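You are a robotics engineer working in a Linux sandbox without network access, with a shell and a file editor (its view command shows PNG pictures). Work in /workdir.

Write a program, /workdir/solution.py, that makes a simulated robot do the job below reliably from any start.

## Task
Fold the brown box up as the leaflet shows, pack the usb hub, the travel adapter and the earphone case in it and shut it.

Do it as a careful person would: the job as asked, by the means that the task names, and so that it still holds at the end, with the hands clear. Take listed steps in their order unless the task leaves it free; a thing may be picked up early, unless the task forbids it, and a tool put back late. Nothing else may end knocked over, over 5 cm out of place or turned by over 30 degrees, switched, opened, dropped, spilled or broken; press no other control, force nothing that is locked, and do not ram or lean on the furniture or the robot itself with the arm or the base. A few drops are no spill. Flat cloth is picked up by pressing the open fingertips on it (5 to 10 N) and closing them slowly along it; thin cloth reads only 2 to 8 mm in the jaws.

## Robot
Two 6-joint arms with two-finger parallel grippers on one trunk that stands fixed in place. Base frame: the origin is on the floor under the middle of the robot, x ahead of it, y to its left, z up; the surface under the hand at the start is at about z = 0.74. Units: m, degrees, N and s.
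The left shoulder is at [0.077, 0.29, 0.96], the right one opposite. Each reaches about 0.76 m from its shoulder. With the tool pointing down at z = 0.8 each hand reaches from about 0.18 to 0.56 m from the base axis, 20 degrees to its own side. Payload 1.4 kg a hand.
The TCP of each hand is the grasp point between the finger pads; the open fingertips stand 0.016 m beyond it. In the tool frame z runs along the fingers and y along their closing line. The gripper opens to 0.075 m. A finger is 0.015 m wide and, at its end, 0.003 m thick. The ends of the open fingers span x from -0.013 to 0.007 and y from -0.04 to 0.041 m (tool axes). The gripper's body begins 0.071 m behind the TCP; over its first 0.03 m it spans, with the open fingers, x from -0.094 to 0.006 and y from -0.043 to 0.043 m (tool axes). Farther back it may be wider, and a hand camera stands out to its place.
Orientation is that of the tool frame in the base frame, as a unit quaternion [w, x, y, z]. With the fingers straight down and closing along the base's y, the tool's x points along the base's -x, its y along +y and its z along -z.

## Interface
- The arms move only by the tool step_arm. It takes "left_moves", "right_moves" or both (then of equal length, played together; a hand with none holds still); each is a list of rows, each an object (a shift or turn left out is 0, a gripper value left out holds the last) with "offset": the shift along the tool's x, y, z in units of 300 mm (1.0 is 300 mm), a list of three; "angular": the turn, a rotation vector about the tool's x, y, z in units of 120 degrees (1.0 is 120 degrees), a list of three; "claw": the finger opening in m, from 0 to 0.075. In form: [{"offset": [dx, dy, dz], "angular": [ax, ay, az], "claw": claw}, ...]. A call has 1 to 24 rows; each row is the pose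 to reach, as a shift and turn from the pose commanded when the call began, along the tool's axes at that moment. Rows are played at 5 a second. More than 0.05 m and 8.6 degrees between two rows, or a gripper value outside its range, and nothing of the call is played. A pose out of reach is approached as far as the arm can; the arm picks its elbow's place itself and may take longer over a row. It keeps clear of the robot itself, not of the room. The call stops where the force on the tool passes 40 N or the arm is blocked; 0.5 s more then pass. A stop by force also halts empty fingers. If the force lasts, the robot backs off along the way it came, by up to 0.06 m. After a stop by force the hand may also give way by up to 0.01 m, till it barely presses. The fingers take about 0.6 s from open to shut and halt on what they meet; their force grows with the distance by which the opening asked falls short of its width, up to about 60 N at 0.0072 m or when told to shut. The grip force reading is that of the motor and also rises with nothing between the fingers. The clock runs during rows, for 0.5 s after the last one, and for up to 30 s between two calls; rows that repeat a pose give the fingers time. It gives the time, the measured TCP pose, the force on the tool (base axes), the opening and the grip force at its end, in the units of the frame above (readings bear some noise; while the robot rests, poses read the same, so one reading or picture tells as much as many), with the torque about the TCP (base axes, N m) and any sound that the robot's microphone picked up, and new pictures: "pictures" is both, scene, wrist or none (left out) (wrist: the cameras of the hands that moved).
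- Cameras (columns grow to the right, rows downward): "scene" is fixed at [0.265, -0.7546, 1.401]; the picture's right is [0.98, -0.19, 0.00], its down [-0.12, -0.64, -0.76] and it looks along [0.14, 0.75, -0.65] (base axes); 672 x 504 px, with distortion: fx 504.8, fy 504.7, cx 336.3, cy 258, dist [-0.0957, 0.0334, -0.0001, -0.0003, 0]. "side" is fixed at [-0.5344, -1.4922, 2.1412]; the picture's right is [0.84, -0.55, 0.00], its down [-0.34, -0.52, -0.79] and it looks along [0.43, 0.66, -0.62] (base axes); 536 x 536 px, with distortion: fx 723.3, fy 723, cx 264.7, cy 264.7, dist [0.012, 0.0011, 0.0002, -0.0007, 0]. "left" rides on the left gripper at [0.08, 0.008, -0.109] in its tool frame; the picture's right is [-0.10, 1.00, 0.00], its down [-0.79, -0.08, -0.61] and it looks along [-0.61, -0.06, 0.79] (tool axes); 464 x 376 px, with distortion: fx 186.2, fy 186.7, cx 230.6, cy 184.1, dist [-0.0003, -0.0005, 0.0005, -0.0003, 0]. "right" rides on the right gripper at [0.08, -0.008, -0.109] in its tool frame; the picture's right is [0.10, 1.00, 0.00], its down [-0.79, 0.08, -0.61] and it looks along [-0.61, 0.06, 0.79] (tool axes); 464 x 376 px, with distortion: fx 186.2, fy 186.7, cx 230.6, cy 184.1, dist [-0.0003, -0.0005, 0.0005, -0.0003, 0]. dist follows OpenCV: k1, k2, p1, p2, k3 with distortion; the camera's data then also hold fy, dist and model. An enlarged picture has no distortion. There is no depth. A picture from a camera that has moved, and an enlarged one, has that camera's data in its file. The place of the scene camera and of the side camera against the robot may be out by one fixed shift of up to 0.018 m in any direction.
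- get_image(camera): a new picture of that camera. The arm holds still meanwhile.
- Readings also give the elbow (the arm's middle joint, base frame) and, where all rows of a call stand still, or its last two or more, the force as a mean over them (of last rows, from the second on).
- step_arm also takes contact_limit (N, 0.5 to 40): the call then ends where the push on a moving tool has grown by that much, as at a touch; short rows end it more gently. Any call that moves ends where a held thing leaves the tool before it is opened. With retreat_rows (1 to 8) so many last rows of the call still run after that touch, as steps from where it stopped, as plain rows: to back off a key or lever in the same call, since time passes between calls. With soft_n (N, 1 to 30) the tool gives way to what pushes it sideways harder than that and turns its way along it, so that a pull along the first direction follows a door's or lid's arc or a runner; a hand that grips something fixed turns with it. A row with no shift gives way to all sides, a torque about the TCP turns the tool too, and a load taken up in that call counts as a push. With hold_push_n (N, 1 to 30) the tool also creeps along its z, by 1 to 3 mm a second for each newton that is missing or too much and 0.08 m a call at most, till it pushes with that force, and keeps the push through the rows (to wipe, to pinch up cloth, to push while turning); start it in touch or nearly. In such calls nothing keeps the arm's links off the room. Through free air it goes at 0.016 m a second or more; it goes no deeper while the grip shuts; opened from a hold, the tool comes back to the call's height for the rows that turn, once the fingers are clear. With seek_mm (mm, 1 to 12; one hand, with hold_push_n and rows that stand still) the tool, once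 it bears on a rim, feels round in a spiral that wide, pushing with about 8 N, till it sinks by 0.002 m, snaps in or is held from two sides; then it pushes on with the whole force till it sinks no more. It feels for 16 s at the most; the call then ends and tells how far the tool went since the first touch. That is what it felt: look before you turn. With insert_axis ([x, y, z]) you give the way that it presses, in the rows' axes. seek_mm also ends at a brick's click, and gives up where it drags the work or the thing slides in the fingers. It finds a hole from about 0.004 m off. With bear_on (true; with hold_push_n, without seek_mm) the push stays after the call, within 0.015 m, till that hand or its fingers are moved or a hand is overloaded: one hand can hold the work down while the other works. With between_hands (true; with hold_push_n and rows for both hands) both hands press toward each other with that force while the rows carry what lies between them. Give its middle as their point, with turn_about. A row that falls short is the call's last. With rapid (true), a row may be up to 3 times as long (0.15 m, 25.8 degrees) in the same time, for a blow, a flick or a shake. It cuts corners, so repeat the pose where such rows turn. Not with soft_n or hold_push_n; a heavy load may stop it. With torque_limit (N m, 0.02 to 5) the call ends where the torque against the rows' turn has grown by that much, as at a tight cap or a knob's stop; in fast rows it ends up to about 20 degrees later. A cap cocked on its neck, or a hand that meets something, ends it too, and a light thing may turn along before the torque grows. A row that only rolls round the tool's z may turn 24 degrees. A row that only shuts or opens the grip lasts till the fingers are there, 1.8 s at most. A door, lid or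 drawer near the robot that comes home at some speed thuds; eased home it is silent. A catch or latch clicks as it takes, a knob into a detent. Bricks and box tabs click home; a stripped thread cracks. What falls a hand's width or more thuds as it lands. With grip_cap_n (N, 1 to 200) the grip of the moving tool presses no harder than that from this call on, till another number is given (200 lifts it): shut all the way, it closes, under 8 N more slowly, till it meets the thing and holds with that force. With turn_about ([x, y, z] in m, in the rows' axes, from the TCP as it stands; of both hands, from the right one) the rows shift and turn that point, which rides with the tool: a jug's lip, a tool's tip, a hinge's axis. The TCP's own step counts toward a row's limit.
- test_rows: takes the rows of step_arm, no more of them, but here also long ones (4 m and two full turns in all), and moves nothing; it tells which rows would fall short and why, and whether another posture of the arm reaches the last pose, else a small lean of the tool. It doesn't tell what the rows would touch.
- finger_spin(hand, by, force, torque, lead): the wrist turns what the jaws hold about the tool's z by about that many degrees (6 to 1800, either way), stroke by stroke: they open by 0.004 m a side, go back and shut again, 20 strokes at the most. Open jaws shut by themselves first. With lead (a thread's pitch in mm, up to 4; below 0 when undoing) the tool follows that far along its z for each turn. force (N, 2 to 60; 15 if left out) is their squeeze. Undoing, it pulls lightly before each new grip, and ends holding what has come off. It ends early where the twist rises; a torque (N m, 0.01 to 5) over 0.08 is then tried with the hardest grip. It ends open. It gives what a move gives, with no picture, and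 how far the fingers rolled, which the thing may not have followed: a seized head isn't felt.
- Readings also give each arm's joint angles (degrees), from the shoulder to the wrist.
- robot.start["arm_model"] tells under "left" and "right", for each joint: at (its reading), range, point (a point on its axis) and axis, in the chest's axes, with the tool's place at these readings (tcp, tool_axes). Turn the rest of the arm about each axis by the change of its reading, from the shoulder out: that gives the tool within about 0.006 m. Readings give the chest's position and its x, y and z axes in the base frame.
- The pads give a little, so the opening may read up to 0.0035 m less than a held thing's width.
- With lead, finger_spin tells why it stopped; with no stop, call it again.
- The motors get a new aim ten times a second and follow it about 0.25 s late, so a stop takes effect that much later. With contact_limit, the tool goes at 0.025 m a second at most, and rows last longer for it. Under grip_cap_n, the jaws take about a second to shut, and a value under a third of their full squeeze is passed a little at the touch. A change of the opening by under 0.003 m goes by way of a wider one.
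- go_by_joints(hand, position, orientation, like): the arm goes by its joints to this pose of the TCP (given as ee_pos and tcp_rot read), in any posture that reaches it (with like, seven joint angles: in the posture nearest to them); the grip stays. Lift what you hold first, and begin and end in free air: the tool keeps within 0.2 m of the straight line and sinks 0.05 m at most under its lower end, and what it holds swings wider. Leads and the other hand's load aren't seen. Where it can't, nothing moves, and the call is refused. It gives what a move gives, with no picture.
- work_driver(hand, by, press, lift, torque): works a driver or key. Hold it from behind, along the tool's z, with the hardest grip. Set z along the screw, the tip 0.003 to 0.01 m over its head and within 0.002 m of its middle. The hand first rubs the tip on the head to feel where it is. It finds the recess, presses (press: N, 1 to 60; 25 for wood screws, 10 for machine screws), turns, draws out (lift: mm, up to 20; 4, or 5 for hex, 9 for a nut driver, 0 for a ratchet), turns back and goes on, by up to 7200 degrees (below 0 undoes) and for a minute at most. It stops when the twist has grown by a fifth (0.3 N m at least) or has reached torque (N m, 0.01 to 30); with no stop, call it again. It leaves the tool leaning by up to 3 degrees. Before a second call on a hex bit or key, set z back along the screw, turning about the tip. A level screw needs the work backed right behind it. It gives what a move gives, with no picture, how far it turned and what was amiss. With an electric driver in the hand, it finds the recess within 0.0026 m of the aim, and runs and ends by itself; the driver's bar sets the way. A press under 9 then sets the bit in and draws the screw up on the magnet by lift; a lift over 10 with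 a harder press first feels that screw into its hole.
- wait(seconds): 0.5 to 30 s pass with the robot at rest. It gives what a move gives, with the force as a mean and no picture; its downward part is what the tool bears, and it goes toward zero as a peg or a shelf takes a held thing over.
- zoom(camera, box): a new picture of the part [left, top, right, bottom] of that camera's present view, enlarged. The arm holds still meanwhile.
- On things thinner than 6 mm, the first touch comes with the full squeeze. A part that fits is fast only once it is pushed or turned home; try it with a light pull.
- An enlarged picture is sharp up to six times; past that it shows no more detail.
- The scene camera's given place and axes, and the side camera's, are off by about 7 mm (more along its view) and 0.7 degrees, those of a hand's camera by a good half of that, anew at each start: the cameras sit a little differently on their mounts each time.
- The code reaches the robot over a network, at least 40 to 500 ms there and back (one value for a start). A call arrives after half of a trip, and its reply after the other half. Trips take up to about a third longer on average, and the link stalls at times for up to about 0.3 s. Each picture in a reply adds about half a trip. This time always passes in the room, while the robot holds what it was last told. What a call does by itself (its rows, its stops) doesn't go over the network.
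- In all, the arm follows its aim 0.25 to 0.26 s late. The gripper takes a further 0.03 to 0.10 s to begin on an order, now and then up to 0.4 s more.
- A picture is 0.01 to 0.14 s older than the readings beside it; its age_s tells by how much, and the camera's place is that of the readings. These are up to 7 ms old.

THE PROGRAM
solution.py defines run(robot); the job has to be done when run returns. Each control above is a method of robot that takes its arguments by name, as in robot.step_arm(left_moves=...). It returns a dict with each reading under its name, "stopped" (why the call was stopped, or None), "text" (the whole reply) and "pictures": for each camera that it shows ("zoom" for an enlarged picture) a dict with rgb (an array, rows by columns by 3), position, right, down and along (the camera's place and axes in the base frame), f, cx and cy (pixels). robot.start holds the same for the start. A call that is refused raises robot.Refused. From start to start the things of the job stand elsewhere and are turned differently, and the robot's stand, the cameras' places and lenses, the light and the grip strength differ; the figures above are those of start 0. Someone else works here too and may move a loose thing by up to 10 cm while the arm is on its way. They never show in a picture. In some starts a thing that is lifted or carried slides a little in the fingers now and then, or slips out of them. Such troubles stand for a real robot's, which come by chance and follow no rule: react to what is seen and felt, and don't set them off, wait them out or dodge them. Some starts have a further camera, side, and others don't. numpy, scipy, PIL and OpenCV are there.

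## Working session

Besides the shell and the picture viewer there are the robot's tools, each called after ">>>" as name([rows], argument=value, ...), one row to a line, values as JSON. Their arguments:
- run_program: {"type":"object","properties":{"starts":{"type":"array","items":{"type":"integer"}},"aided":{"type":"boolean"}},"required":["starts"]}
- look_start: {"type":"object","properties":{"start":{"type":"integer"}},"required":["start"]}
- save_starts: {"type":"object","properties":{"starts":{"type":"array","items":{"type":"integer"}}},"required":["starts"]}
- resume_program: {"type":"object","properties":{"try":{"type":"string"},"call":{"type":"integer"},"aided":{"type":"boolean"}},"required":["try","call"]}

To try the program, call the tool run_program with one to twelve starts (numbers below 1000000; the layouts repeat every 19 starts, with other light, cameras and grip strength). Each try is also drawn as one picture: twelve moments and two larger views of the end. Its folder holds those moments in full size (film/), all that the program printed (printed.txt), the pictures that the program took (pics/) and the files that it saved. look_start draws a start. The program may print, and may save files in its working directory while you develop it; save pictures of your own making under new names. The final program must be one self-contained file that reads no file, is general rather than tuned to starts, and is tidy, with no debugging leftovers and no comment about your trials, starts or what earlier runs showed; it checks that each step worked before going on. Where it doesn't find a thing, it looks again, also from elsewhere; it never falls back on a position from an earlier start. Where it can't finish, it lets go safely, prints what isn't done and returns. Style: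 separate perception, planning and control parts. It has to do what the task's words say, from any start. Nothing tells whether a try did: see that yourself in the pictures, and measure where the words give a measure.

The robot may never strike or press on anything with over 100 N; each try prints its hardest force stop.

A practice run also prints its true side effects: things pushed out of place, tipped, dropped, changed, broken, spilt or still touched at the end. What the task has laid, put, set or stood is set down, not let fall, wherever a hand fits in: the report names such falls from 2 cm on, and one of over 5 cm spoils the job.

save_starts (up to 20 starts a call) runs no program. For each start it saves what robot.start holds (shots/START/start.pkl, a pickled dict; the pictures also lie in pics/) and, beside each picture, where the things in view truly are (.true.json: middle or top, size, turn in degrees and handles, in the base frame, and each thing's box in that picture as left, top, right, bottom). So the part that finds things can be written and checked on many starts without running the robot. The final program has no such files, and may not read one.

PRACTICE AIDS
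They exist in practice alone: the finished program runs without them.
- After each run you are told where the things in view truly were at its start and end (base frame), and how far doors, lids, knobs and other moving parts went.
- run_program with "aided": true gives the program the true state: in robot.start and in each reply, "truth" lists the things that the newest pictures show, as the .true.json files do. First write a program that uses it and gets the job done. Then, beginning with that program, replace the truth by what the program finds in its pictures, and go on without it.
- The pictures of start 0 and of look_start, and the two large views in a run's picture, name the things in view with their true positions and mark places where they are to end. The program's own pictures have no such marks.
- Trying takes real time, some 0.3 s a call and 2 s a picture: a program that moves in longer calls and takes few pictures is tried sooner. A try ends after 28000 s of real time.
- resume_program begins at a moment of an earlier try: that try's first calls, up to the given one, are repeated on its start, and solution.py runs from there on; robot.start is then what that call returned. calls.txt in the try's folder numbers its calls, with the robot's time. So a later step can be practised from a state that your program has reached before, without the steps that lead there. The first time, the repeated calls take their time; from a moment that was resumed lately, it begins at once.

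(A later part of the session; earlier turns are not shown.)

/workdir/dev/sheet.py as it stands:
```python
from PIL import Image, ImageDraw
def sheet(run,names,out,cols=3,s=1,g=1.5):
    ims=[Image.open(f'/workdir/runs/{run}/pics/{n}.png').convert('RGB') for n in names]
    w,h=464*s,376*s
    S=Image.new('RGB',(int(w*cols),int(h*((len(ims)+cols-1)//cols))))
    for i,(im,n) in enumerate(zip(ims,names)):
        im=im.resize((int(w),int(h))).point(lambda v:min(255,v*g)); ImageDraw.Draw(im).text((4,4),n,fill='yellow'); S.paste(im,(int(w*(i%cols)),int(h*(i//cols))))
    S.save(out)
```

View /tmp/a.png

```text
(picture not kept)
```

```bash
cd /workdir; cat src/f_work.py; cat dev/resurvey.py; cat dev/harness.py 2>/dev/null | head -120
```

```text
class Worker:
    """Looks at the things and moves them about. Places in the box frame are in mm."""

    def __init__(self, robot):
        self.robot, self.arms, self.table = robot, Arms(robot), TableMap()
        self.items, self.box, self.station, self.planner = [Item(*spec) for spec in ITEMS], None, None, None
        self.calibration = Calibration(self.arms.model)
        for hand, model in self.arms.model.items():
            shot = robot.start["pictures"][hand]
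            camera = Pose(shot["position"], nearest_rotation(np.c_[shot["right"], shot["down"], shot["along"]]))
            model.mount = model.read_tcp(self.arms.motors(hand)).inv() * camera

    # free moves

    def pose(self, point, R):
        return self.box.frame * Pose(vec(*point) * MM, R)

    def push(self, force, lever=(0, 0, 0)):
        R = self.box.frame.R
        return wrench(R @ vec(*force), R @ vec(*lever) * MM)

    def finger(self, hand, toward=(0, 0, 0)):
        """Where the fingertips are, or the one on that side."""
        tip = self.box.frame.inv() * self.arms.tip(hand)
        return tip.p / MM + tip.R[:, 1] * np.sign(tip.R[:, 1] @ toward) * self.arms.width(hand) * 500

    def route(self, hand, goal, claw):
        relief = Relief(self.table, self.box, self.items, 0.015)
        points = gripper_points(max(claw, self.arms.width(hand)))
        return relief.over(between(self.arms.aim(hand), goal, 0.036), points, 0.022)

    def travel(self, goals, claw=0.0):
        """Take hands straight up, over all that is in the way, and down to their goals."""
        arms, ways = self.arms, {h: self.route(h, goal, claw) for h, goal in goals.items()}
        low = {h: arms.aim(h) for h in goals if ways[h][0].p[2] > arms.aim(h).p[2] + 0.012}
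        if low:
            arms.follow({h: [p, p.shifted(0.006 * UP), ways[h][0]] for h, p in low.items()}, 0.03, slack=0.02, rest=0)
        arms.follow({h: way[1:] for h, way in ways.items()}, 0.042, 7.5, slack=0.03, rest=2,
                    claw={h: claw for h in goals}, grip_cap_n=200)
        high = {h: goal for h, goal in goals.items() if arms.aim(h).gap(goal)[0] > 0.001}
        if high:
            arms.follow(high, slack=0.015, rest=2)

    def stand_by(self, *hands):
        """Take these hands out of the other's way."""
        goals = {h: look_pose(h, 0.3, 0.3, 0.93, 0, 0) for h in hands}
        goals = {h: goal for h, goal in goals.items() if self.arms.aim(h).gap(goal)[0] > 0.02}
        if goals:
            self.travel(goals)

    def let_go(self):
        """Stop pressing, open the jaws a little and lift both hands clear."""
        arms = self.arms
        arms.anchor()
        for hand in HANDS:
            if arms.width(hand) > 0.001 and arms.reply[hand + "_gripper_force"] > 2:
                arms.grip(hand, min(0.075, arms.width(hand) + 0.014), grip_cap_n=200)
            tip = arms.aim(hand)
            if tip.p[2] < TABLE_Z + 0.12:
                arms.follow({hand: tip.shifted(-0.03 * tip.R[:, 2])}, slack=0.03)
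        if self.planner:
            for hand in HANDS:
                self.stand_by(hand)

    def hold(self, hand, point, R, force=18, brace=(0, 0, 0)):
        """Pin the card down with the shut fingers, and lean against a push that is to come."""
        point = vec(*point)
        self.travel({hand: self.pose(point + 9 * UP, R)})
        down, pinned = -UP * min(force, self.arms.firmest(hand)), self.pose(point - UP, R)
        self.arms.follow({hand: [self.pose(point, R), (pinned, self.push(down)), (pinned, self.push(down + brace))]}, 0.005)

    # looking

    def picture(self, hand):
        shot = self.arms.listen(self.robot.get_image(camera=hand))["pictures"][hand]
        return Picture(shot, hand, self.arms.links(hand), self.arms.width(hand), self.arms.model[hand])

    def floor(self, x, y):
        """The height that a thing at this place stands on."""
        poses, spot = self.box.poses(), self.table.cells(vec(x, y))
        flat = [poses[n](p.corners) for n, p in PANELS.items() if poses[n].R[2, 2] > 0.99]
        return 0.003 * self.table.cover(flat)[spot]

    def survey(self):
        """Look the table over: learn the arms' errors, and where the blank, the items and the bare table are."""
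        self.arms.anchor()
        pictures, place = [], None
        for offset in (vec(0, 0, 0), vec(-0.03, 0, 0.03), vec(0, 0, -0.03)):
            fresh = []
            for views in SURVEY:
                self.arms.follow({h: between(self.arms.aim(h), view.shifted(offset), 0.04)[1:] for h, view in views.items()},
                                 0.042, 7.5, slack=0.03, claw={h: 0.0 for h in HANDS}, rest=3)
                fresh += [self.picture(h) for h in HANDS]
            pictures, place = fresh, self.calibration.learn(fresh)
            if place is not None:
                self.box = Box(*place)
                if all([find_item(item, pictures, self.floor) for item in self.items]):
                    break
        else:
            raise Trouble("the blank or an item isn't to be seen")
        self.table.chart([self.box] + self.items, pictures)
        self.station = choose_station(self.table)
        self.planner = Planner(self.arms.model, self.table, self.items, self.station)

    def refine(self):
        """Learn the arms' errors once more, in postures like those of the work."""
        pictures = []
        for views in WORK_VIEWS:
            self.travel({h: self.pose(p, rx(lean) @ rz(turn) @ DOWN) for h, (p, lean, turn) in zip(HANDS, views)})
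            pictures += [self.picture(h) for h in HANDS]
        place = self.calibration.learn(pictures, self.box.state[:3])
        if place is not None:
            self.box = Box(*place)

    def look(self, hand):
        """Measure the box from where this hand is, or failing that from higher up."""
        self.box.loosen(0.006, 2.0)
        if track_box(self.box, self.picture(hand)):
            return
        start, claw = self.arms.aim(hand), round(self.arms.width(hand), 3)
        for height in (0.16, 0.21):
            self.travel({hand: look_pose(hand, 0.37, 0.2, TABLE_Z + height, -50, 8)})
            if track_box(self.box, self.picture(hand)):
                self.travel({hand: start}, max(claw, 0.0))
                return self.box.loosen(0.002, 1.0)
        raise Trouble("the box isn't to be seen")

    def look_from(self, hand, point, R, claw=0.0):
        self.travel({hand: self.pose(point, R)}, claw)
        self.look(hand)

    def find(self, item):
        """Look for an item round where it was last, then all over the table."""
        views = [self.planner.view(item.state, swing) for swing in (0, 50, -50)]
        views += [(h, pair[h]) for pair in SURVEY[:5] for h in HANDS]
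        pictures = []
        for hand, pose in views:
            self.stand_by(OTHER[hand])
            self.travel({hand: pose})
            pictures = pictures[-2:] + [self.picture(hand)]
            if len(pictures) > 1 and find_item(item, pictures, self.floor):
                return
        raise Trouble("the %s isn't to be seen" % item.name)

    def review(self, items):
        """Look anew at items that there seems no way to take, and see that they don't count as obstacles themselves."""
        for item in items:
            self.find(item)
        self.table.chart(items)

    # moving things

    def move_item(self, item, move):
        """Carry out a transfer. Wherever the item is afterwards, it has been seen there."""
        arms, (hand, grasp, width, opening) = self.arms, move.grasp
        self.stand_by(OTHER[hand])
        planned = item.frame
        self.travel({hand: (planned * grasp).shifted(0.05 * UP)}, opening)
        if not confirm_item(item, [self.picture(hand)]):
            return self.find(item)
        shift, turn = planned.gap(item.frame)
        if shift > 0.01 or turn > 15:
            return
        if not opening:
            return self.draw_item(item, move)
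        try:
            arms.follow({hand: [(item.frame * grasp).shifted(0.035 * UP), item.frame * grasp]}, 0.012)
            arms.settle(hand, 0.002, 2)
            arms.grip(hand, 0.0, rows=7, grip_cap_n=30)
            if not width - 0.007 < arms.width(hand) < width + 0.011:
                raise Trouble("the grasp missed")
            way = carry(item, move, Relief(self.table, self.box, [i for i in self.items if i is not item], 0.01))
            above = way[-1].shifted(0.012 * UP)
            arms.follow({hand: way[:-1] + [above]}, 0.022, 7.5, slack=0.01, carrying=True)
            arms.settle(hand, 0.002, 1, carrying=True)
            arms.follow({hand: [way[-1], (way[-1].shifted(-0.001 * UP), wrench(-1.5 * UP))]}, 0.005, carrying=True)
            item.state, item.foot = move.goal, self.floor(*move.goal[:2])
            arms.grip(hand, min(0.075, arms.width(hand) + 0.013), grip_cap_n=200)
            arms.follow({hand: [way[-1], way[-1].shifted(0.055 * UP)]}, slack=0.01, rest=2)
            if confirm_item(item, [self.picture(hand)]):
                return
        except Trouble:
            item.state = np.r_[arms.tip(hand).p[:2], item.state[2]]
            self.let_go()
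        self.find(item)

    def draw_item(self, item, move):
        """The shut fingers, pressed on the item, take it along the table."""
        hand, start, end = move.grasp.hand, item.frame * move.grasp.pose, on_table(*move.goal, move.foot) * move.grasp.pose
        down, pull = wrench(-7 * UP), wrench(3 * unit(end.p - start.p) - 7 * UP)
        self.arms.follow({hand: [start.shifted(0.01 * UP), start, (start, down), (start, pull), (end, pull), (end, down)]},
                         0.008)
        self.arms.follow({hand: [end, end.shifted(0.05 * UP)]}, slack=0.02)
        item.state = move.goal
        self.find(item)

    def drag(self, goal):
        """Two fingertips, pressed on the card, take the box along to the goal."""
        arms, tracks, down = self.arms, self.planner.tracks(self.box, goal), 9
        R = {h: self.planner.leaning(h, *tracks[h]) for h in HANDS}
        self.travel({h: Pose(tracks[h][0] + 0.01 * UP, R[h]) for h in HANDS})
        arms.follow({h: [Pose(tracks[h][0] + MM * UP, R[h]), (Pose(tracks[h][0], R[h]), wrench(-down * UP))]
                     for h in HANDS}, 0.005)
        ways = {}
        for h, track in tracks.items():
            off, way = (arms.tip(h).p - track[0]) * (1, 1, 0), track[-1] - track[0]
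            pull = wrench(0.45 * down * way / max(0.01, np.linalg.norm(way)) - down * UP)
            ways[h] = [(Pose(p + off, R[h]), pull) for p in track] + [(Pose(track[-1] + off, R[h]), wrench(-down * UP))]
        arms.follow(ways, 0.012)
        self.box.state[:3] = goal
        self.box.loosen(0.008, 3.0)
        lifted = {h: Pose(arms.tip(h).p, R[h]) for h in HANDS}
        arms.follow({h: [p, p.shifted(0.085 * UP)] for h, p in lifted.items()}, slack=0.02, rest=2)
        self.look("left")

    def place_box(self, goal, within=(0.01, 0.015, 4)):
        """See that the box lies at the goal, give or take so much."""
        for _ in range(5):
            if (np.abs(self.box.state[:3] - goal) < within).all():
                return
            self.drag(goal)
        raise Trouble("the box can't be put straight")
import sys,glob,json; sys.path.insert(0,'/workdir/dev')
from harness import *
from PIL import Image
def shots(d,n=14):
    fs=[f for f in sorted(glob.glob(d+'/pics/*.png')) if '000_' not in f and ('left' in f or 'right' in f)][:n]
    for f in fs:
        s=json.load(open(f[:-3]+'json')); s['rgb']=np.array(Image.open(f).convert('RGB')); yield f,('left' if 'left' in f else 'right'),s
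def campose(s): return Pose(np.array(s['position']),nearest_rotation(np.c_[s['right'],s['down'],s['along']]))
def picture(job,hand,s,w=0.):
    m=job.arms.model[hand]; tcp=campose(s)*m.mount.inv()
    q=m.solve(tcp,m.posture(tcp),m.read_tcp)[0]
    return Picture(s,hand,q,w,m)
def resurvey(d,template):
    job=loadjob(template)
    for m in job.arms.model.values(): m.errors=np.zeros(len(m.PRIOR))
    job.calibration=Calibration(job.arms.model); job.table=TableMap(); job.items=[Item(*s) for s in ITEMS]
    pics=[picture(job,h,s) for f,h,s in shots(d)]
    place=job.calibration.learn(pics); job.box=Box(*place)
    ok=[find_item(i,pics,job.floor) for i in job.items]

    job.table.chart([job.box]+job.items,pics); job.station=choose_station(job.table); job.planner=Planner(job.arms.model,job.table,job.items,job.station)
    return job,pics,ok
if __name__=='__main__':
    job,pics,ok=resurvey('/workdir/runs/104_start67','/workdir/runs/105_start67/at_25.pkl')
    print(job.box.state[:3]*[1000,1000,1],ok,[i.state*[1000,1000,1] for i in job.items],job.station*1000)
    hub=job.items[0]
    for st in (hub.state,vec(.599,.196,93)): print(st,likeness(hub,st,pics))
    h=job.table.heights; im=np.dstack([np.clip(h*1500,0,255),job.table.cover([i.block for i in job.items])*255,job.table.cover(job.box.solids())*255]).astype(np.uint8)
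    Image.fromarray(im[::-1,::-1]).resize((1120,600),0).save('/workdir/dev/map67b.png')
    job.robot=job.arms.robot=None; pickle.dump(job,open('/workdir/dev/j67.pkl','wb'))
    T=[]
    for p in pics:
        a=p.rgb.copy(); c=cv2.findContours(p.draw(hub.solids(),p.camera),cv2.RETR_LIST,cv2.CHAIN_APPROX_NONE)[0]; cv2.drawContours(a,c,-1,(255,0,0),1); T.append(a)
    T=T[:8]; Image.fromarray(np.vstack([np.hstack(T[:4]),np.hstack(T[4:])])).save('/workdir/dev/pics67.png')
import sol,pickle,time,traceback,copy,os
from sol import *
np.set_printoptions(precision=1,suppress=True,linewidth=250)
SHORT={'near side':'Ns','far side':'Fs','near front ear':'Nfe','far front ear':'Ffe','near back ear':'Nbe','far back ear':'Fbe','front wall':'fw','wall top':'top','inner wall':'in','back wall':'bw','lid':'lid','near wing':'Nw','far wing':'Fw','flap':'flap'}
def tname(k): return 'brown box '+k.replace('near','right').replace('far','left').replace('wing','lid wing').replace('flap','lid flap')
class Spy:
    def __init__(s,robot):
        s._r=robot; s.start=robot.start; s.Refused=robot.Refused; s.n=0; s.truth={}; s.fresh=set(); s.clock=0; s.f=open('log.txt','w'); s.note(robot.start)
    def log(s,*a): print('[%d %.0f]'%(s.n,s.clock),*a,file=s.f,flush=True)
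    def note(s,r):
        s.clock=r.get('clock',s.clock)
        if r.get('truth'): s.fresh=set()
        for t in r.get('truth',[]): s.truth[t['name']]=t; s.fresh.add(t['name'])
        for l in r['text'].split('\n'):
            if not l.startswith(('left_','right_','chest','clock','left joints','right joints','stops so','a new pic','taken')) and 'of its own' not in l and l.strip(): s.log('  MSG',l[:170])
    def __getattr__(s,k):
        def f(**a):
            try: r=getattr(s._r,k)(**a)
            except s.Refused as e: s.log('  REFUSED',k,e); raise
            s.n+=1; s.note(r); return r
        return f
def boxline(job):
    b=job.box; r=job.robot; t=r.truth.get('brown box'); o='%.0f %.0f %.1f'%(b.state[0]*1000,b.state[1]*1000,b.state[2])
    if t: o+=' (%.0f %.0f %.0f)'%(t['centre'][0]*1000,t['centre'][1]*1000,t['yaw']%360-180)
    for k,v in SHORT.items():
        tr=r.truth[tname(k)]['now'] if tname(k) in r.fresh else None; key=(round(b.angle(k)/2),tr and round(tr/2))
        if (abs(b.angle(k))>2 or abs(tr or 0)>2) and job.said.get(k)!=key: o+=' %s=%.0f'%(v,b.angle(k))+('' if tr is None else '(%.0f)'%tr)
        job.said[k]=key
    return o
class Logged(Job):
    def picture(s,hand):
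        p=Job.picture(s,hand); s.pics.append(dict(n=s.robot.n,hand=hand,q=p.joints,w=s.arms.width(hand),box=copy.deepcopy(s.box),items=[(i.state,i.foot) for i in s.items],errors=p.model.errors.copy(),truth={k:s.robot.truth[k] for k in s.robot.fresh})); return p
    def look(s,hand):
        Job.look(s,hand); s.robot.log(' look',hand[0],boxline(s),'a%d/%.2f'%FIT[-1])
    def bite(s,*a):
        r=Job.bite(s,*a); s.robot.log(' bite',a[1].name,'behind %.1f'%a[3],r); return r
    def sweep(s,*a):
        r=Job.sweep(s,*a); s.robot.log(' sweep',a[1].name,'top %.0f felt %.0f'%(a[3],r)); return r
    def drag(s,goal): s.robot.log(' drag',goal*[1000,1000,1]); Job.drag(s,goal)
    def let_go(s): s.robot.log(' LET GO',' <- '.join(l.strip().split('\n')[0].split(',',1)[-1] for l in traceback.format_exc().split('File')[::-1][:4]),traceback.format_exc().strip().split('\n')[-1][:120]); Job.let_go(s)
    def find(s,item): s.robot.log(' FIND',item.name); Job.find(s,item)
    def pack(s):
        if getattr(s,'tease',0):
            s.tease=0; item=min(s.items,key=lambda i:i.state[0]); s.robot.log(' TEASE')
            for _ in range(3):
                least=0.203+item.state[0]-item.block[:,0].min()
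                if item.state[0]<least+0.008: break
                goal=item.state.copy(); goal[0]=max(least,goal[0]-0.07)
                tip=Pose(item.frame(item.size[2]*MM*UP),s.planner.leaning('left',item.state,goal))
                s.move_item(item,Transfer(Grasp('left',item.frame.inv()*tip,0.,0.),goal,0.))
            s.robot.log(' TEASED')
        Job.pack(s)
    def itemline(s,i):
        t=s.robot.truth.get(i.name); return '%s %s'%(i.name[:3],i.state*[1000,1000,1])+(' (%.0f %.0f %.0f z%.0f)'%(t['centre'][0]*1000,t['centre'][1]*1000,t['yaw'],t['centre'][2]*1000-740) if t else '')
    def move_item(s,item,m):
        g=m.grasp; R=(item.frame*g.pose).R
        s.robot.log(' move',s.itemline(item),g.hand[0],'head %.0f lean %.0f open %.0f'%(heading(R),np.degrees(np.arccos(-R[2,2])),g.opening*1000),'to',m.goal*[1000,1000,1])
        Job.move_item(s,item,m); s.robot.log('  now',s.itemline(item))
FIT=[(0,0)]; _fit=sol.fit_box
def fit_spy(*a):
    r=_fit(*a); FIT.append(r[3:]); return r
sol.fit_box=fit_spy
def loadjob(f):
    job=pickle.load(open(f,'rb'))
    for m in job.arms.model.values(): m.upright=m.chain(np.zeros(6))
    for b in (job.box,job.planner and job.planner.ready):
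        if b and not hasattr(b,'cases'): b.cases=()
    return job
def save(job,name):
    r=job.robot; job.robot=job.arms.robot=None; job.n=r.n; hook=job.arms.__dict__.pop('follow',None)
    try: pickle.dump(job,open(name,'wb'))
    finally:
        job.robot=job.arms.robot=r
        if hook: job.arms.follow=hook
def drive(robot,last=99,resume=None,extra=None):
    r=Spy(robot); t0=time.time()
    if resume:
        job=loadjob(resume); job.robot=job.arms.robot=r; r.n=job.n; job.arms.reply=robot.start if 'left_ee_pos' in robot.start else job.arms.reply
    else:
        job=Logged(r); job.said={}; job.pics=[]; job.next=0
    if extra: extra(job)
    steps=job.steps()
    try:
        while job.next<min(last,len(steps)):
            name,step=steps[job.next]; r.log('STEP',job.next,name,'real %.0f cpu %.0f'%(time.time()-t0,time.process_time()))
            job.attempt(step); job.next+=1
            if job.next==1: r.log(' station',job.station*1000,boxline(job),*[job.itemline(i) for i in job.items])
            save(job,'at_%d.pkl'%r.n)
        r.log('END real %.0f'%(time.time()-t0)); print('ok',r.n)
    except Exception as e:
        r.log('FAILED',traceback.format_exc()[-900:]); print('FAILED',name,repr(e)[:100])
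        try: Job.let_go(job)
        except Exception: pass
    save(job,'end.pkl'); return job
def trace(job,names,cams=('left',)):
    """picture + truth after every follow inside these methods"""
    a=job.arms; r=job.robot; follow=a.follow
    def f(ways,*x,**k):
        try: follow(ways,*x,**k)
        finally:
            st=[s.name for s in traceback.extract_stack()]
            if set(names)&set(st) and 'travel' not in st[-2:-1]:
                for c in cams: a.listen(r.get_image(camera=c))
                t=r.truth['brown box']; o=''
                for h in HANDS:
                    if a.aim(h).p[2]<.9:
                        B=job.box.frame.inv(); o+=' %s %s e%s F%s w%.0f'%(h[0],(B*a.tip(h)).p*1000,(B.R@(a.tip(h).p-a.aim(h).p))*1000,np.round(B.R@a.force[h][:3]).astype(int),a.width(h)*1000)
                r.log('  T',o,'box %.0f %.0f %.0f z%.0f'%(t['centre'][0]*1000,t['centre'][1]*1000,t['yaw']%360-180,t['centre'][2]*1000-741),*['%s=%.0f'%(SHORT[k],r.truth[tname(k)]['now']) for k in job.watch if tname(k) in r.fresh])
    a.follow=f
    def undo(): del a.follow
    return undo
```

```bash
cd /workdir; python -c "
import sys; sys.path.insert(0,'dev')
from sheet import sheet
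sheet('106_start105',['707_left','710_left','720_left','722_left','724_left','726_left','728_left','732_right','737_left','741_right','745_left','748_left','750_left','752_left','755_left','759_right','764_left','768_right','772_left','775_left','777_left','780_left','789_left','804_left'],'/tmp/a.png',cols=5,s=0.65,g=1.3)
"; sed -n 330,451p src/c_see.py; sed -n 110,300p src/d_plan.py
```

```text
    """The item's best state near the best of these ones: by its silhouette, and then by its ports too."""
    against = [c for c in ("table", "card", "grey", "orange", "green") if c != item.colour]
    cover = overlap(item, pictures, item.colour, against, scale)

    def with_ports(state):
        return cover(state) * (1 + max(0.0, port_contrast(item, state, pictures)[0]))
    starts = sorted(starts, key=cover)[-keep:]
    fits = [climb(cover, start, steps, least) for start in starts]
    if len(item.ports):
        fits = [climb(with_ports, start, steps, least) for start in starts + [fit[0] for fit in fits]]
    return max(fits, key=lambda fit: fit[1])[0]


def patch_places(pictures, masks, height, least, most, apart):
    """Where the patches of these masks lie, at that height, whose area is within these bounds."""
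    places = []
    for picture, mask in zip(pictures, masks):
        _, _, stats, middles = cv2.connectedComponentsWithStats(mask)
        camera, spots = picture.camera, picture.ground(middles[1:], height)
        areas = stats[1:, cv2.CC_STAT_AREA] * ((spots - camera.p) @ camera.R[:, 2] / picture.focal[0] / MM) ** 2
        for area, spot in zip(areas, spots[:, :2]):
            if (least < area < most and 0.15 < spot[0] < 0.72 and abs(spot[1]) < 0.58
                    and all(np.linalg.norm(spot - other) > apart for other in places)):
                places.append(spot)
    return places


def port_rows(item, pictures):
    """The few states of the item in which its ports best fall on blue spots within its colour."""
    spots = [p.filled(item.colour) & p.masks["table"] for p in pictures] if len(item.ports) else []
    states = [np.r_[spot, turn] - rz(turn) @ vec(port, 0, 0)
              for spot in patch_places(pictures, spots, item.size[2] * MM, 10, 200, 0.005)[:300]
              for turn in range(0, 180, 8) for port in item.ports]
    return [states[i] for i in np.argsort(-port_contrast(item, states, pictures))[:3]] if states else []


def find_item(item, pictures, floor):
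    """Fit the item to the patches of its colour; floor(x, y) tells what it stands on. True if it is there."""
    patches = [cv2.morphologyEx(p.filled(item.colour), cv2.MORPH_OPEN, np.ones((5, 5))) for p in pictures]
    area, found, foot = item.size[0] * item.size[1], [], item.foot
    seeds = [[np.r_[spot, turn] for turn in range(0, 180, 30)]
             for spot in patch_places(pictures, patches, item.shape[:, 2].mean(), 0.2 * area, 4 * area, 0.025)]
    for starts in seeds + [[state] for state in port_rows(item, pictures)]:
        item.foot = floor(*starts[0][:2])
        state = fit_item(item, pictures, starts, (0.008, 0.008, 12), (0.002, 0.002, 3), 0.5, 1)
        shown = max(sample(p.clear.view(np.uint8), p.pixels(np.array(item.solids(state)), p.camera)).mean() for p in pictures)
        found.append((likeness(item, state, pictures) - 0.3 * (1 - shown), state))
    if not found or max(f[0] for f in found) < 0.45:
        item.foot = foot
        return False
    state = max(found, key=lambda f: f[0])[1]
    item.foot = floor(*state[:2])
    starts = [state + (0, 0, turn) for turn in ((0,) if len(item.ports) else (0, 60, 120))]
    item.state = fit_item(item, pictures, starts, (0.002, 0.002, 10), (0.0004, 0.0004, 1))
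    return True


def confirm_item(item, pictures):
    """Refit the item close to where it was. False if it isn't seen there."""
    state = fit_item(item, pictures, [item.state], (0.003, 0.003, 4), (0.0004, 0.0004, 1))
    if np.linalg.norm(state[:2] - item.state[:2]) > 0.015 or likeness(item, state, pictures) < 0.5:
        return False
    item.state = state
    return True


def likeness(item, state, pictures):
    """The share of the item's colour within its silhouette, less that round about it; its ports count too.

    Paper beside a grey item is the brighter of the two."""
    inside, around = np.zeros((2, 2))
    for picture in pictures:
        body, mine = picture.draw(item.solids(state), picture.camera), picture.filled(item.colour) > 0
        width = 2 * int(np.sqrt(body.sum()) / 6) + 7
        ring = cv2.dilate(body, np.ones((width, width))) > cv2.dilate(body, np.ones((5, 5)))
        alike = mine & (picture.light < 1.25 * np.median(picture.light[body > 0])) if body.any() else mine
        for total, part, has in ((inside, body > 0, mine), (around, ring, alike)):
            total += (part & picture.clear & has).sum(), (part & picture.clear).sum()
    ports = np.clip(port_contrast(item, state, pictures)[0] - 0.35, -0.35, 0.25) if len(item.ports) else 0
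    return inside[0] / (inside[1] + 30) - around[0] / (around[1] + 1) + ports


class TableMap:
    """Where the table is bare, as a grid over x and y."""

    CELL, CORNER, SHAPE = 0.0025, vec(0.1, -0.7), (300, 560)

    def __init__(self):
        self.points = np.dstack([np.indices(self.SHAPE).transpose(1, 2, 0) * self.CELL + self.CORNER,
                                 np.full(self.SHAPE, TABLE_Z)])
        self.views, self.known = [], []

    def cells(self, points):
        index = np.round((np.asarray(points)[..., :2] - self.CORNER) / self.CELL).astype(int)
        return tuple(np.moveaxis(np.clip(index, 0, np.array(self.SHAPE) - 1), -1, 0))

    def cover(self, solids):
        mask = np.zeros(self.SHAPE, np.uint8)
        for solid in solids:
            corners = np.round((solid[:, 1::-1] - self.CORNER[::-1]) / self.CELL * 8).astype(np.int32)
            cv2.fillConvexPoly(mask, cv2.convexHull(corners), 1, shift=3)
        return mask

    def chart(self, things, pictures=()):
        """Draw the map from all pictures so far. What known things cover in them tells nothing; under them it is bare."""
        self.views += [(picture, picture.camera) for picture in pictures]
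        self.known += [solid for thing in things for solid in thing.solids()]
        bare, other = np.zeros((2, *self.SHAPE))
        for picture, camera in self.views:
            covered = cv2.dilate(picture.draw(self.known, camera), np.ones((9, 9))) > 0
            table = picture.masks["table"] & ~(cv2.dilate(picture.lines.view(np.uint8), np.ones((3, 3))) > 0)
            at, rays = picture.pixels(self.points, camera), self.points - camera.p
            weight = (rays @ camera.R[:, 2] > 0.03) * np.abs(rays[..., 2]) / np.linalg.norm(rays, axis=-1) ** 3
            bare += weight * sample((table & ~covered).astype(np.float32), at)
            other += weight * sample((picture.clear & ~table & ~covered).astype(np.float32), at)
        under = cv2.dilate(self.cover(self.known), np.ones((17, 17))) > 0
        taken = ~np.where(bare + other > 0.5, bare > 0.6 * other, under)
        _, labels, stats, _ = cv2.connectedComponentsWithStats(taken.view(np.uint8))
        self.free = ~taken | (stats[labels, cv2.CC_STAT_AREA] < 150)
        depth = cv2.distanceTransform((~self.free).view(np.uint8), cv2.DIST_L2, 3) * self.CELL
        self.heights = np.where(self.free, 0, np.minimum(0.015 + 2 * depth, 0.3)).astype(np.float32)
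        self.heights[self.points[..., 0] < 0.5] = np.minimum(self.heights, 0.03)[self.points[..., 0] < 0.5]
    swept = table.cover([s for t in np.linspace(0, 1, 12) for s in box.solids(box.state + (goal - box.state) * t)])
    return cv2.dilate(swept, np.ones((9, 9))) | table.cover([on_table(*station)(WORK_AREA)])


def is_packed(item, box):
    corners = box.frame.inv()(item.block)
    return np.abs(corners[:, :2]).max() < 0.074 and np.abs(corners[:, :2].mean(0)).max() < 0.055


def carry(item, move, relief):
    """The fingertips' way with the item, as low as what stands between allows."""
    points = np.vstack([gripper_points(move.grasp.width), move.grasp.pose.inv()(item.sole)])
    ends = [frame * move.grasp.pose for frame in (item.frame, on_table(*move.goal, move.foot))]
    return relief.over(between(*ends, 0.02), points, 0.013) + ends[1:]


class Planner:
    """Chooses grasps, and places to put the items."""

    def __init__(self, models, table, items, station):
        self.models, self.table, self.items, self.ready = models, table, items, Box(*station)
        for crease, angle in READY_TO_PACK.items():
            self.ready.expect(crease, angle, 1)

    def outward(self, hand, point):
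        return np.r_[point[:2] - self.models[hand].points[0][:2], 0]

    def leaning(self, hand, *points):
        """The tool down, leaning as far as it must to get at these points and to keep its camera off the robot."""
        out = max((self.outward(hand, p) for p in points), key=np.linalg.norm)
        lean, back = np.clip((np.linalg.norm(out) - 0.42) / 0.25, 0, 0.7), 0.335 - min(p[0] for p in points)
        return ry(np.clip(400 * back, 0, 20)) @ rot(cross(unit(out), UP) * lean) @ DOWN

    def tracks(self, box, goal):
        """The ways of two fingertips, well apart on flat card and within easy reach, that take the box to the goal."""
        frames = [on_table(*(box.state[:3] + (goal - box.state[:3]) * t)) for t in np.linspace(0, 1, 5)]
        xs = (0, 60, -60) if max(box.angle(end + " side") for end in END.values()) < 20 else (0,)
        lefts = product(xs, (10, 60, 110) if box.angle("front wall") < 20 else (10,))
        rights = product(xs, (-180, -220, -270) + ((-115,) if len(xs) > 1 else ()))

        def track(spot):
            return [frame(vec(*spot, 2) * MM) for frame in frames]

        def cost(hand, spot):
            far = max(np.linalg.norm(self.outward(hand, p)) for p in track(spot))
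            near = 0.335 - min(p[0] for p in track(spot))
            return 0.1 * far + max(far - 0.42, 0) + 3 * max(near, 0) + 0.3 * MM * abs(spot[0])
        pairs = [(left, right) for left, right in product(lefts, rights) if left[1] - right[1] > 185]
        return dict(zip(HANDS, map(track, min(pairs, key=lambda pair: sum(map(cost, HANDS, pair))))))

    def view(self, point, swing=0):
        """A hand and its pose to look at a point from, straight on or swung round it."""
        hand = "left" if point[1] > 0 else "right"
        out = self.outward(hand, point)
        way = rz(swing) @ unit(out)
        spot = np.r_[point[:2], TABLE_Z + 0.13] - 0.05 * way
        spot[:2] = np.clip(spot[:2], (0.3, -0.45), (0.5, 0.42))
        R = self.leaning(hand, spot + 0.04 * way) @ DOWN @ rz(np.degrees(np.arctan2(way[1], way[0]))) @ DOWN
        return hand, Pose(spot, R)

    def fits(self, hand, pose, points, relief):
        if np.linalg.norm(self.outward(hand, pose(vec(0, 0, -0.25)))) > 0.5:
            return False
        points, model = pose(points), self.models[hand]
        off_robot = (points[:, 0] > np.where(points[:, 2] < 0.872, 0.188, 0.14)).all()
        return (off_robot and relief.room(points) > 0 and model.reaches(pose)
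                and model.reaches(pose.shifted(0.05 * UP), 0.05))

    def grasps(self, item, relief, askew, hands):
        """The ways to take the item as it lies, the best ones first. Askew ones turn it as the jaws shut."""
        turns = (0, 90, 180, 270) if item.size[0] < (65 if askew else 55) else (0, 180)
        ways = [(max(lean / 20, -lean / 5) + abs(twist) / 5 + abs(roll) / 3 + (gap < 20)
                 + (turn % 180 > 0) * (1 if item.size[0] < 55 else 6), turn, lean, twist, roll, gap)
                for turn in turns for lean in (0, 10, 18, 25, 32, 39, 46) + (-10, -19) * askew
                for twist in (0,) + (-12, 12, -24, 24) * askew for roll in (0,) + (-9, 9) * askew for gap in (26, 17)]
        for _, turn, lean, twist, roll, gap in sorted(ways):
            width = item.size[0 if turn % 180 else 1]
            opening = min(75, width + gap + abs(twist))
            R = rz(turn + twist) @ ry(-lean) @ rx(roll) @ DOWN
            height = 4.5 + 6.5 * abs(R[2, 0]) + opening / 2 * abs(R[2, 1])
            pose = Pose((item.size[2] / 2 * UP + R[:, 2] * (height - item.size[2] / 2) / R[2, 2]) * MM, R)
            points = gripper_points(opening * MM)
            for hand in sorted(hands, key=lambda h: np.linalg.norm(self.outward(h, item.state))):
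                if self.fits(hand, item.frame * pose, points, relief):
                    yield Grasp(hand, pose, width * MM, opening * MM)

    def transfers(self, item, box, goals, foot, askew=True, highest=0.11, gap=0.005):
        """The grasps and goals (a function of the hand) that go together, the best ones first."""
        others = [i for i in self.items if i is not item]
        whole, without, wide = (Relief(self.table, box, things, margin)
                                for things, margin in ((self.items, gap), (others, gap), (others, 0.01)))
        goals, tried = {h: goals(h) for h in HANDS}, {h: 0 for h in HANDS}
        for grasp in self.grasps(item, whole, askew, [h for h in HANDS if len(goals[h])]):
            hand, points = grasp.hand, gripper_points(grasp.width + 0.012)
            tried[hand] += 1
            fitting = (g for g in goals[hand] if self.fits(hand, on_table(*g, foot) * grasp.pose, points, without))
            for goal in islice(fitting, 3 if tried[hand] < 16 else 0):
                move = Transfer(grasp, goal, foot)
                if all(p.p[2] < TABLE_Z + highest and self.models[hand].reaches(p, 0.05)
                       for p in carry(item, move, wide)[::2]):
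                    yield move

    def first(self, item, moves, then):
        """The first of some moves after which there is a next one."""
        state, foot = item.state, item.foot
        for move in islice(moves, 10):
            item.state, item.foot = move.goal, move.foot
            onward = then()
            item.state, item.foot = state, foot
            if onward:
                return move
        return None

    def packing(self, item, box, anyhow=False):
        """A move of the item into the box: to its slot or, failing that, anyhow to where there is room."""
        spots = sorted(product(range(-49, 50, 3), range(-51, 52, 3)), key=lambda s: np.linalg.norm(vec(*s) - SLOTS[item.name]))
        tiers = [(spots[:25], 0.005, 0.0665), (spots[::5], 0.005, 0.0665), (spots[::2], 0.0025, 0.072)]
        for near, gap, bound in tiers[:3 if anyhow else 1]:
            relief = Relief(self.table, box, [i for i in self.items if i is not item], gap)
            goals = [np.r_[box.frame(vec(x, y, 0) * MM)[:2], box.state[2] + turn] for x, y in near
                     for turn in (0, 180, 90, 270)[:4 if item.size[0] < 55 or len(near) > 25 else 2]]
            goals = [g for g in goals if np.abs(box.frame.inv()(on_table(*g)(item.sole))).max() < bound
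                     and relief.room(on_table(*g, 0.005)(item.sole)) > 0]
            moves = self.transfers(item, box, lambda hand: goals, 0.003, False, 0.2 if anyhow else 0.11, gap)
            if move := next(moves, None):
                return move
        return None

    def tidying(self, item, box):
        """A move of a packed item that lies astray, to its slot or near it."""
        move = self.packing(item, box, anyhow=True)
        if move and (np.linalg.norm(move.goal[:2] - item.state[:2]) > 0.008
                     or abs((move.goal[2] - item.state[2] + 90) % 180 - 90) > 20):
            return move
        return None

    def bare_places(self, item, blocked, least_y):
        """For each hand, the places for the item on the bare table outside the blocked part, the handiest first."""
        table = self.table
        taken = blocked | cv2.dilate(table.cover([i.block for i in self.items if i is not item]), np.ones((21, 21)))
        room = cv2.distanceTransform((table.free > taken).view(np.uint8), cv2.DIST_L2, 3) * table.CELL
        places = np.array([(x, y, 0) for x in np.arange(0.27, 0.63, 0.01) for y in np.arange(least_y, 0.5, 0.01)])
        places = places[room[table.cells(places)] > 0.02]
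        turns = range(0, 360, 20)
        spots = np.vstack([places + (0, 0, turn) for turn in turns])
        slack = np.concatenate([room[table.cells(places[:, None] + item.sole @ rz(turn).T)].min(1) for turn in turns])
        spots, slack = spots[slack > 0.006], slack[slack > 0.006]

        def goals(hand):
            out = spots[:, :2] - self.models[hand].points[0][:2]
            far = np.linalg.norm(out, axis=1)
            across = np.abs(np.sin(np.radians(spots[:, 2]) - np.arctan2(out[:, 1], out[:, 0])))
            cost = (np.maximum(far - 0.44, 0) + np.maximum(0.3 - far, 0) - 3 * np.minimum(slack, 0.02) + 0.05 * across
                    + 0.1 * np.linalg.norm(spots[:, :2] - item.state[:2], axis=1))
            order = np.argsort(cost)
            order = order[far[order] < 0.56]
            return spots[np.r_[order[:40], order[40:1200:13]]]
        return goals

    def stowing(self, item, box, blocked):
        """A move of the item to a place beyond the front wall, from where the way into the box is short and low."""
        moves = self.transfers(item, box, self.bare_places(item, blocked, 0.1), 0.0)
        return self.first(item, moves, lambda: self.packing(item, self.ready))

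    def handing_over(self, item, box, blocked):
        """A move of the item to a place between the hands, from where it can be stowed."""
        relief = Relief(self.table, box, [i for i in self.items if i is not item], 0.02)
        spots = [vec(x, y, turn) for x in np.arange(0.36, 0.53, 0.02) for y in np.arange(-0.1, 0.13, 0.02)
                 for turn in (0, 180, 90, 270)]
        spots = [s for s in spots if relief.room(on_table(*s, 0.005)(item.sole)) > 0
                 and np.abs(box.frame.inv()(on_table(*s).p)).max() > 0.08]
        spots.sort(key=lambda s: max(np.linalg.norm(self.outward(h, s)) for h in HANDS) + abs(s[0] - 0.46))
        if not len(self.bare_places(item, blocked, 0.1)("left")):
            return None
        moves = self.transfers(item, box, lambda hand: spots, 0.003)
        return self.first(item, moves, lambda: self.stowing(item, box, blocked))

    def clearing(self, item, box, blocked):
        """A move of the item to any place outside the blocked part."""
        return next(self.transfers(item, box, self.bare_places(item, blocked, -0.5), 0.0), None)

    def drawing(self, item, box, blocked):
        """A way to draw an item that can't be grasped, by the shut fingers on its top, to where it can be."""
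        relief = Relief(self.table, box, [i for i in self.items if i is not item], 0.0025)
        goals = [item.state + rz(turn) @ vec(length, 0, 0) for length in (0.04, 0.07) for turn in range(0, 360, 30)]
        goals.sort(key=lambda g: np.linalg.norm(g[:2] - (0.42, np.clip(item.state[1], -0.27, 0.27))))

        def moves():
            for goal, hand in product(goals, HANDS):
                tip = Pose(item.frame(item.size[2] * MM * UP), self.leaning(hand, item.state, goal))
                shifts = [(goal - item.state) * t for t in (0, 0.5, 1)]
```

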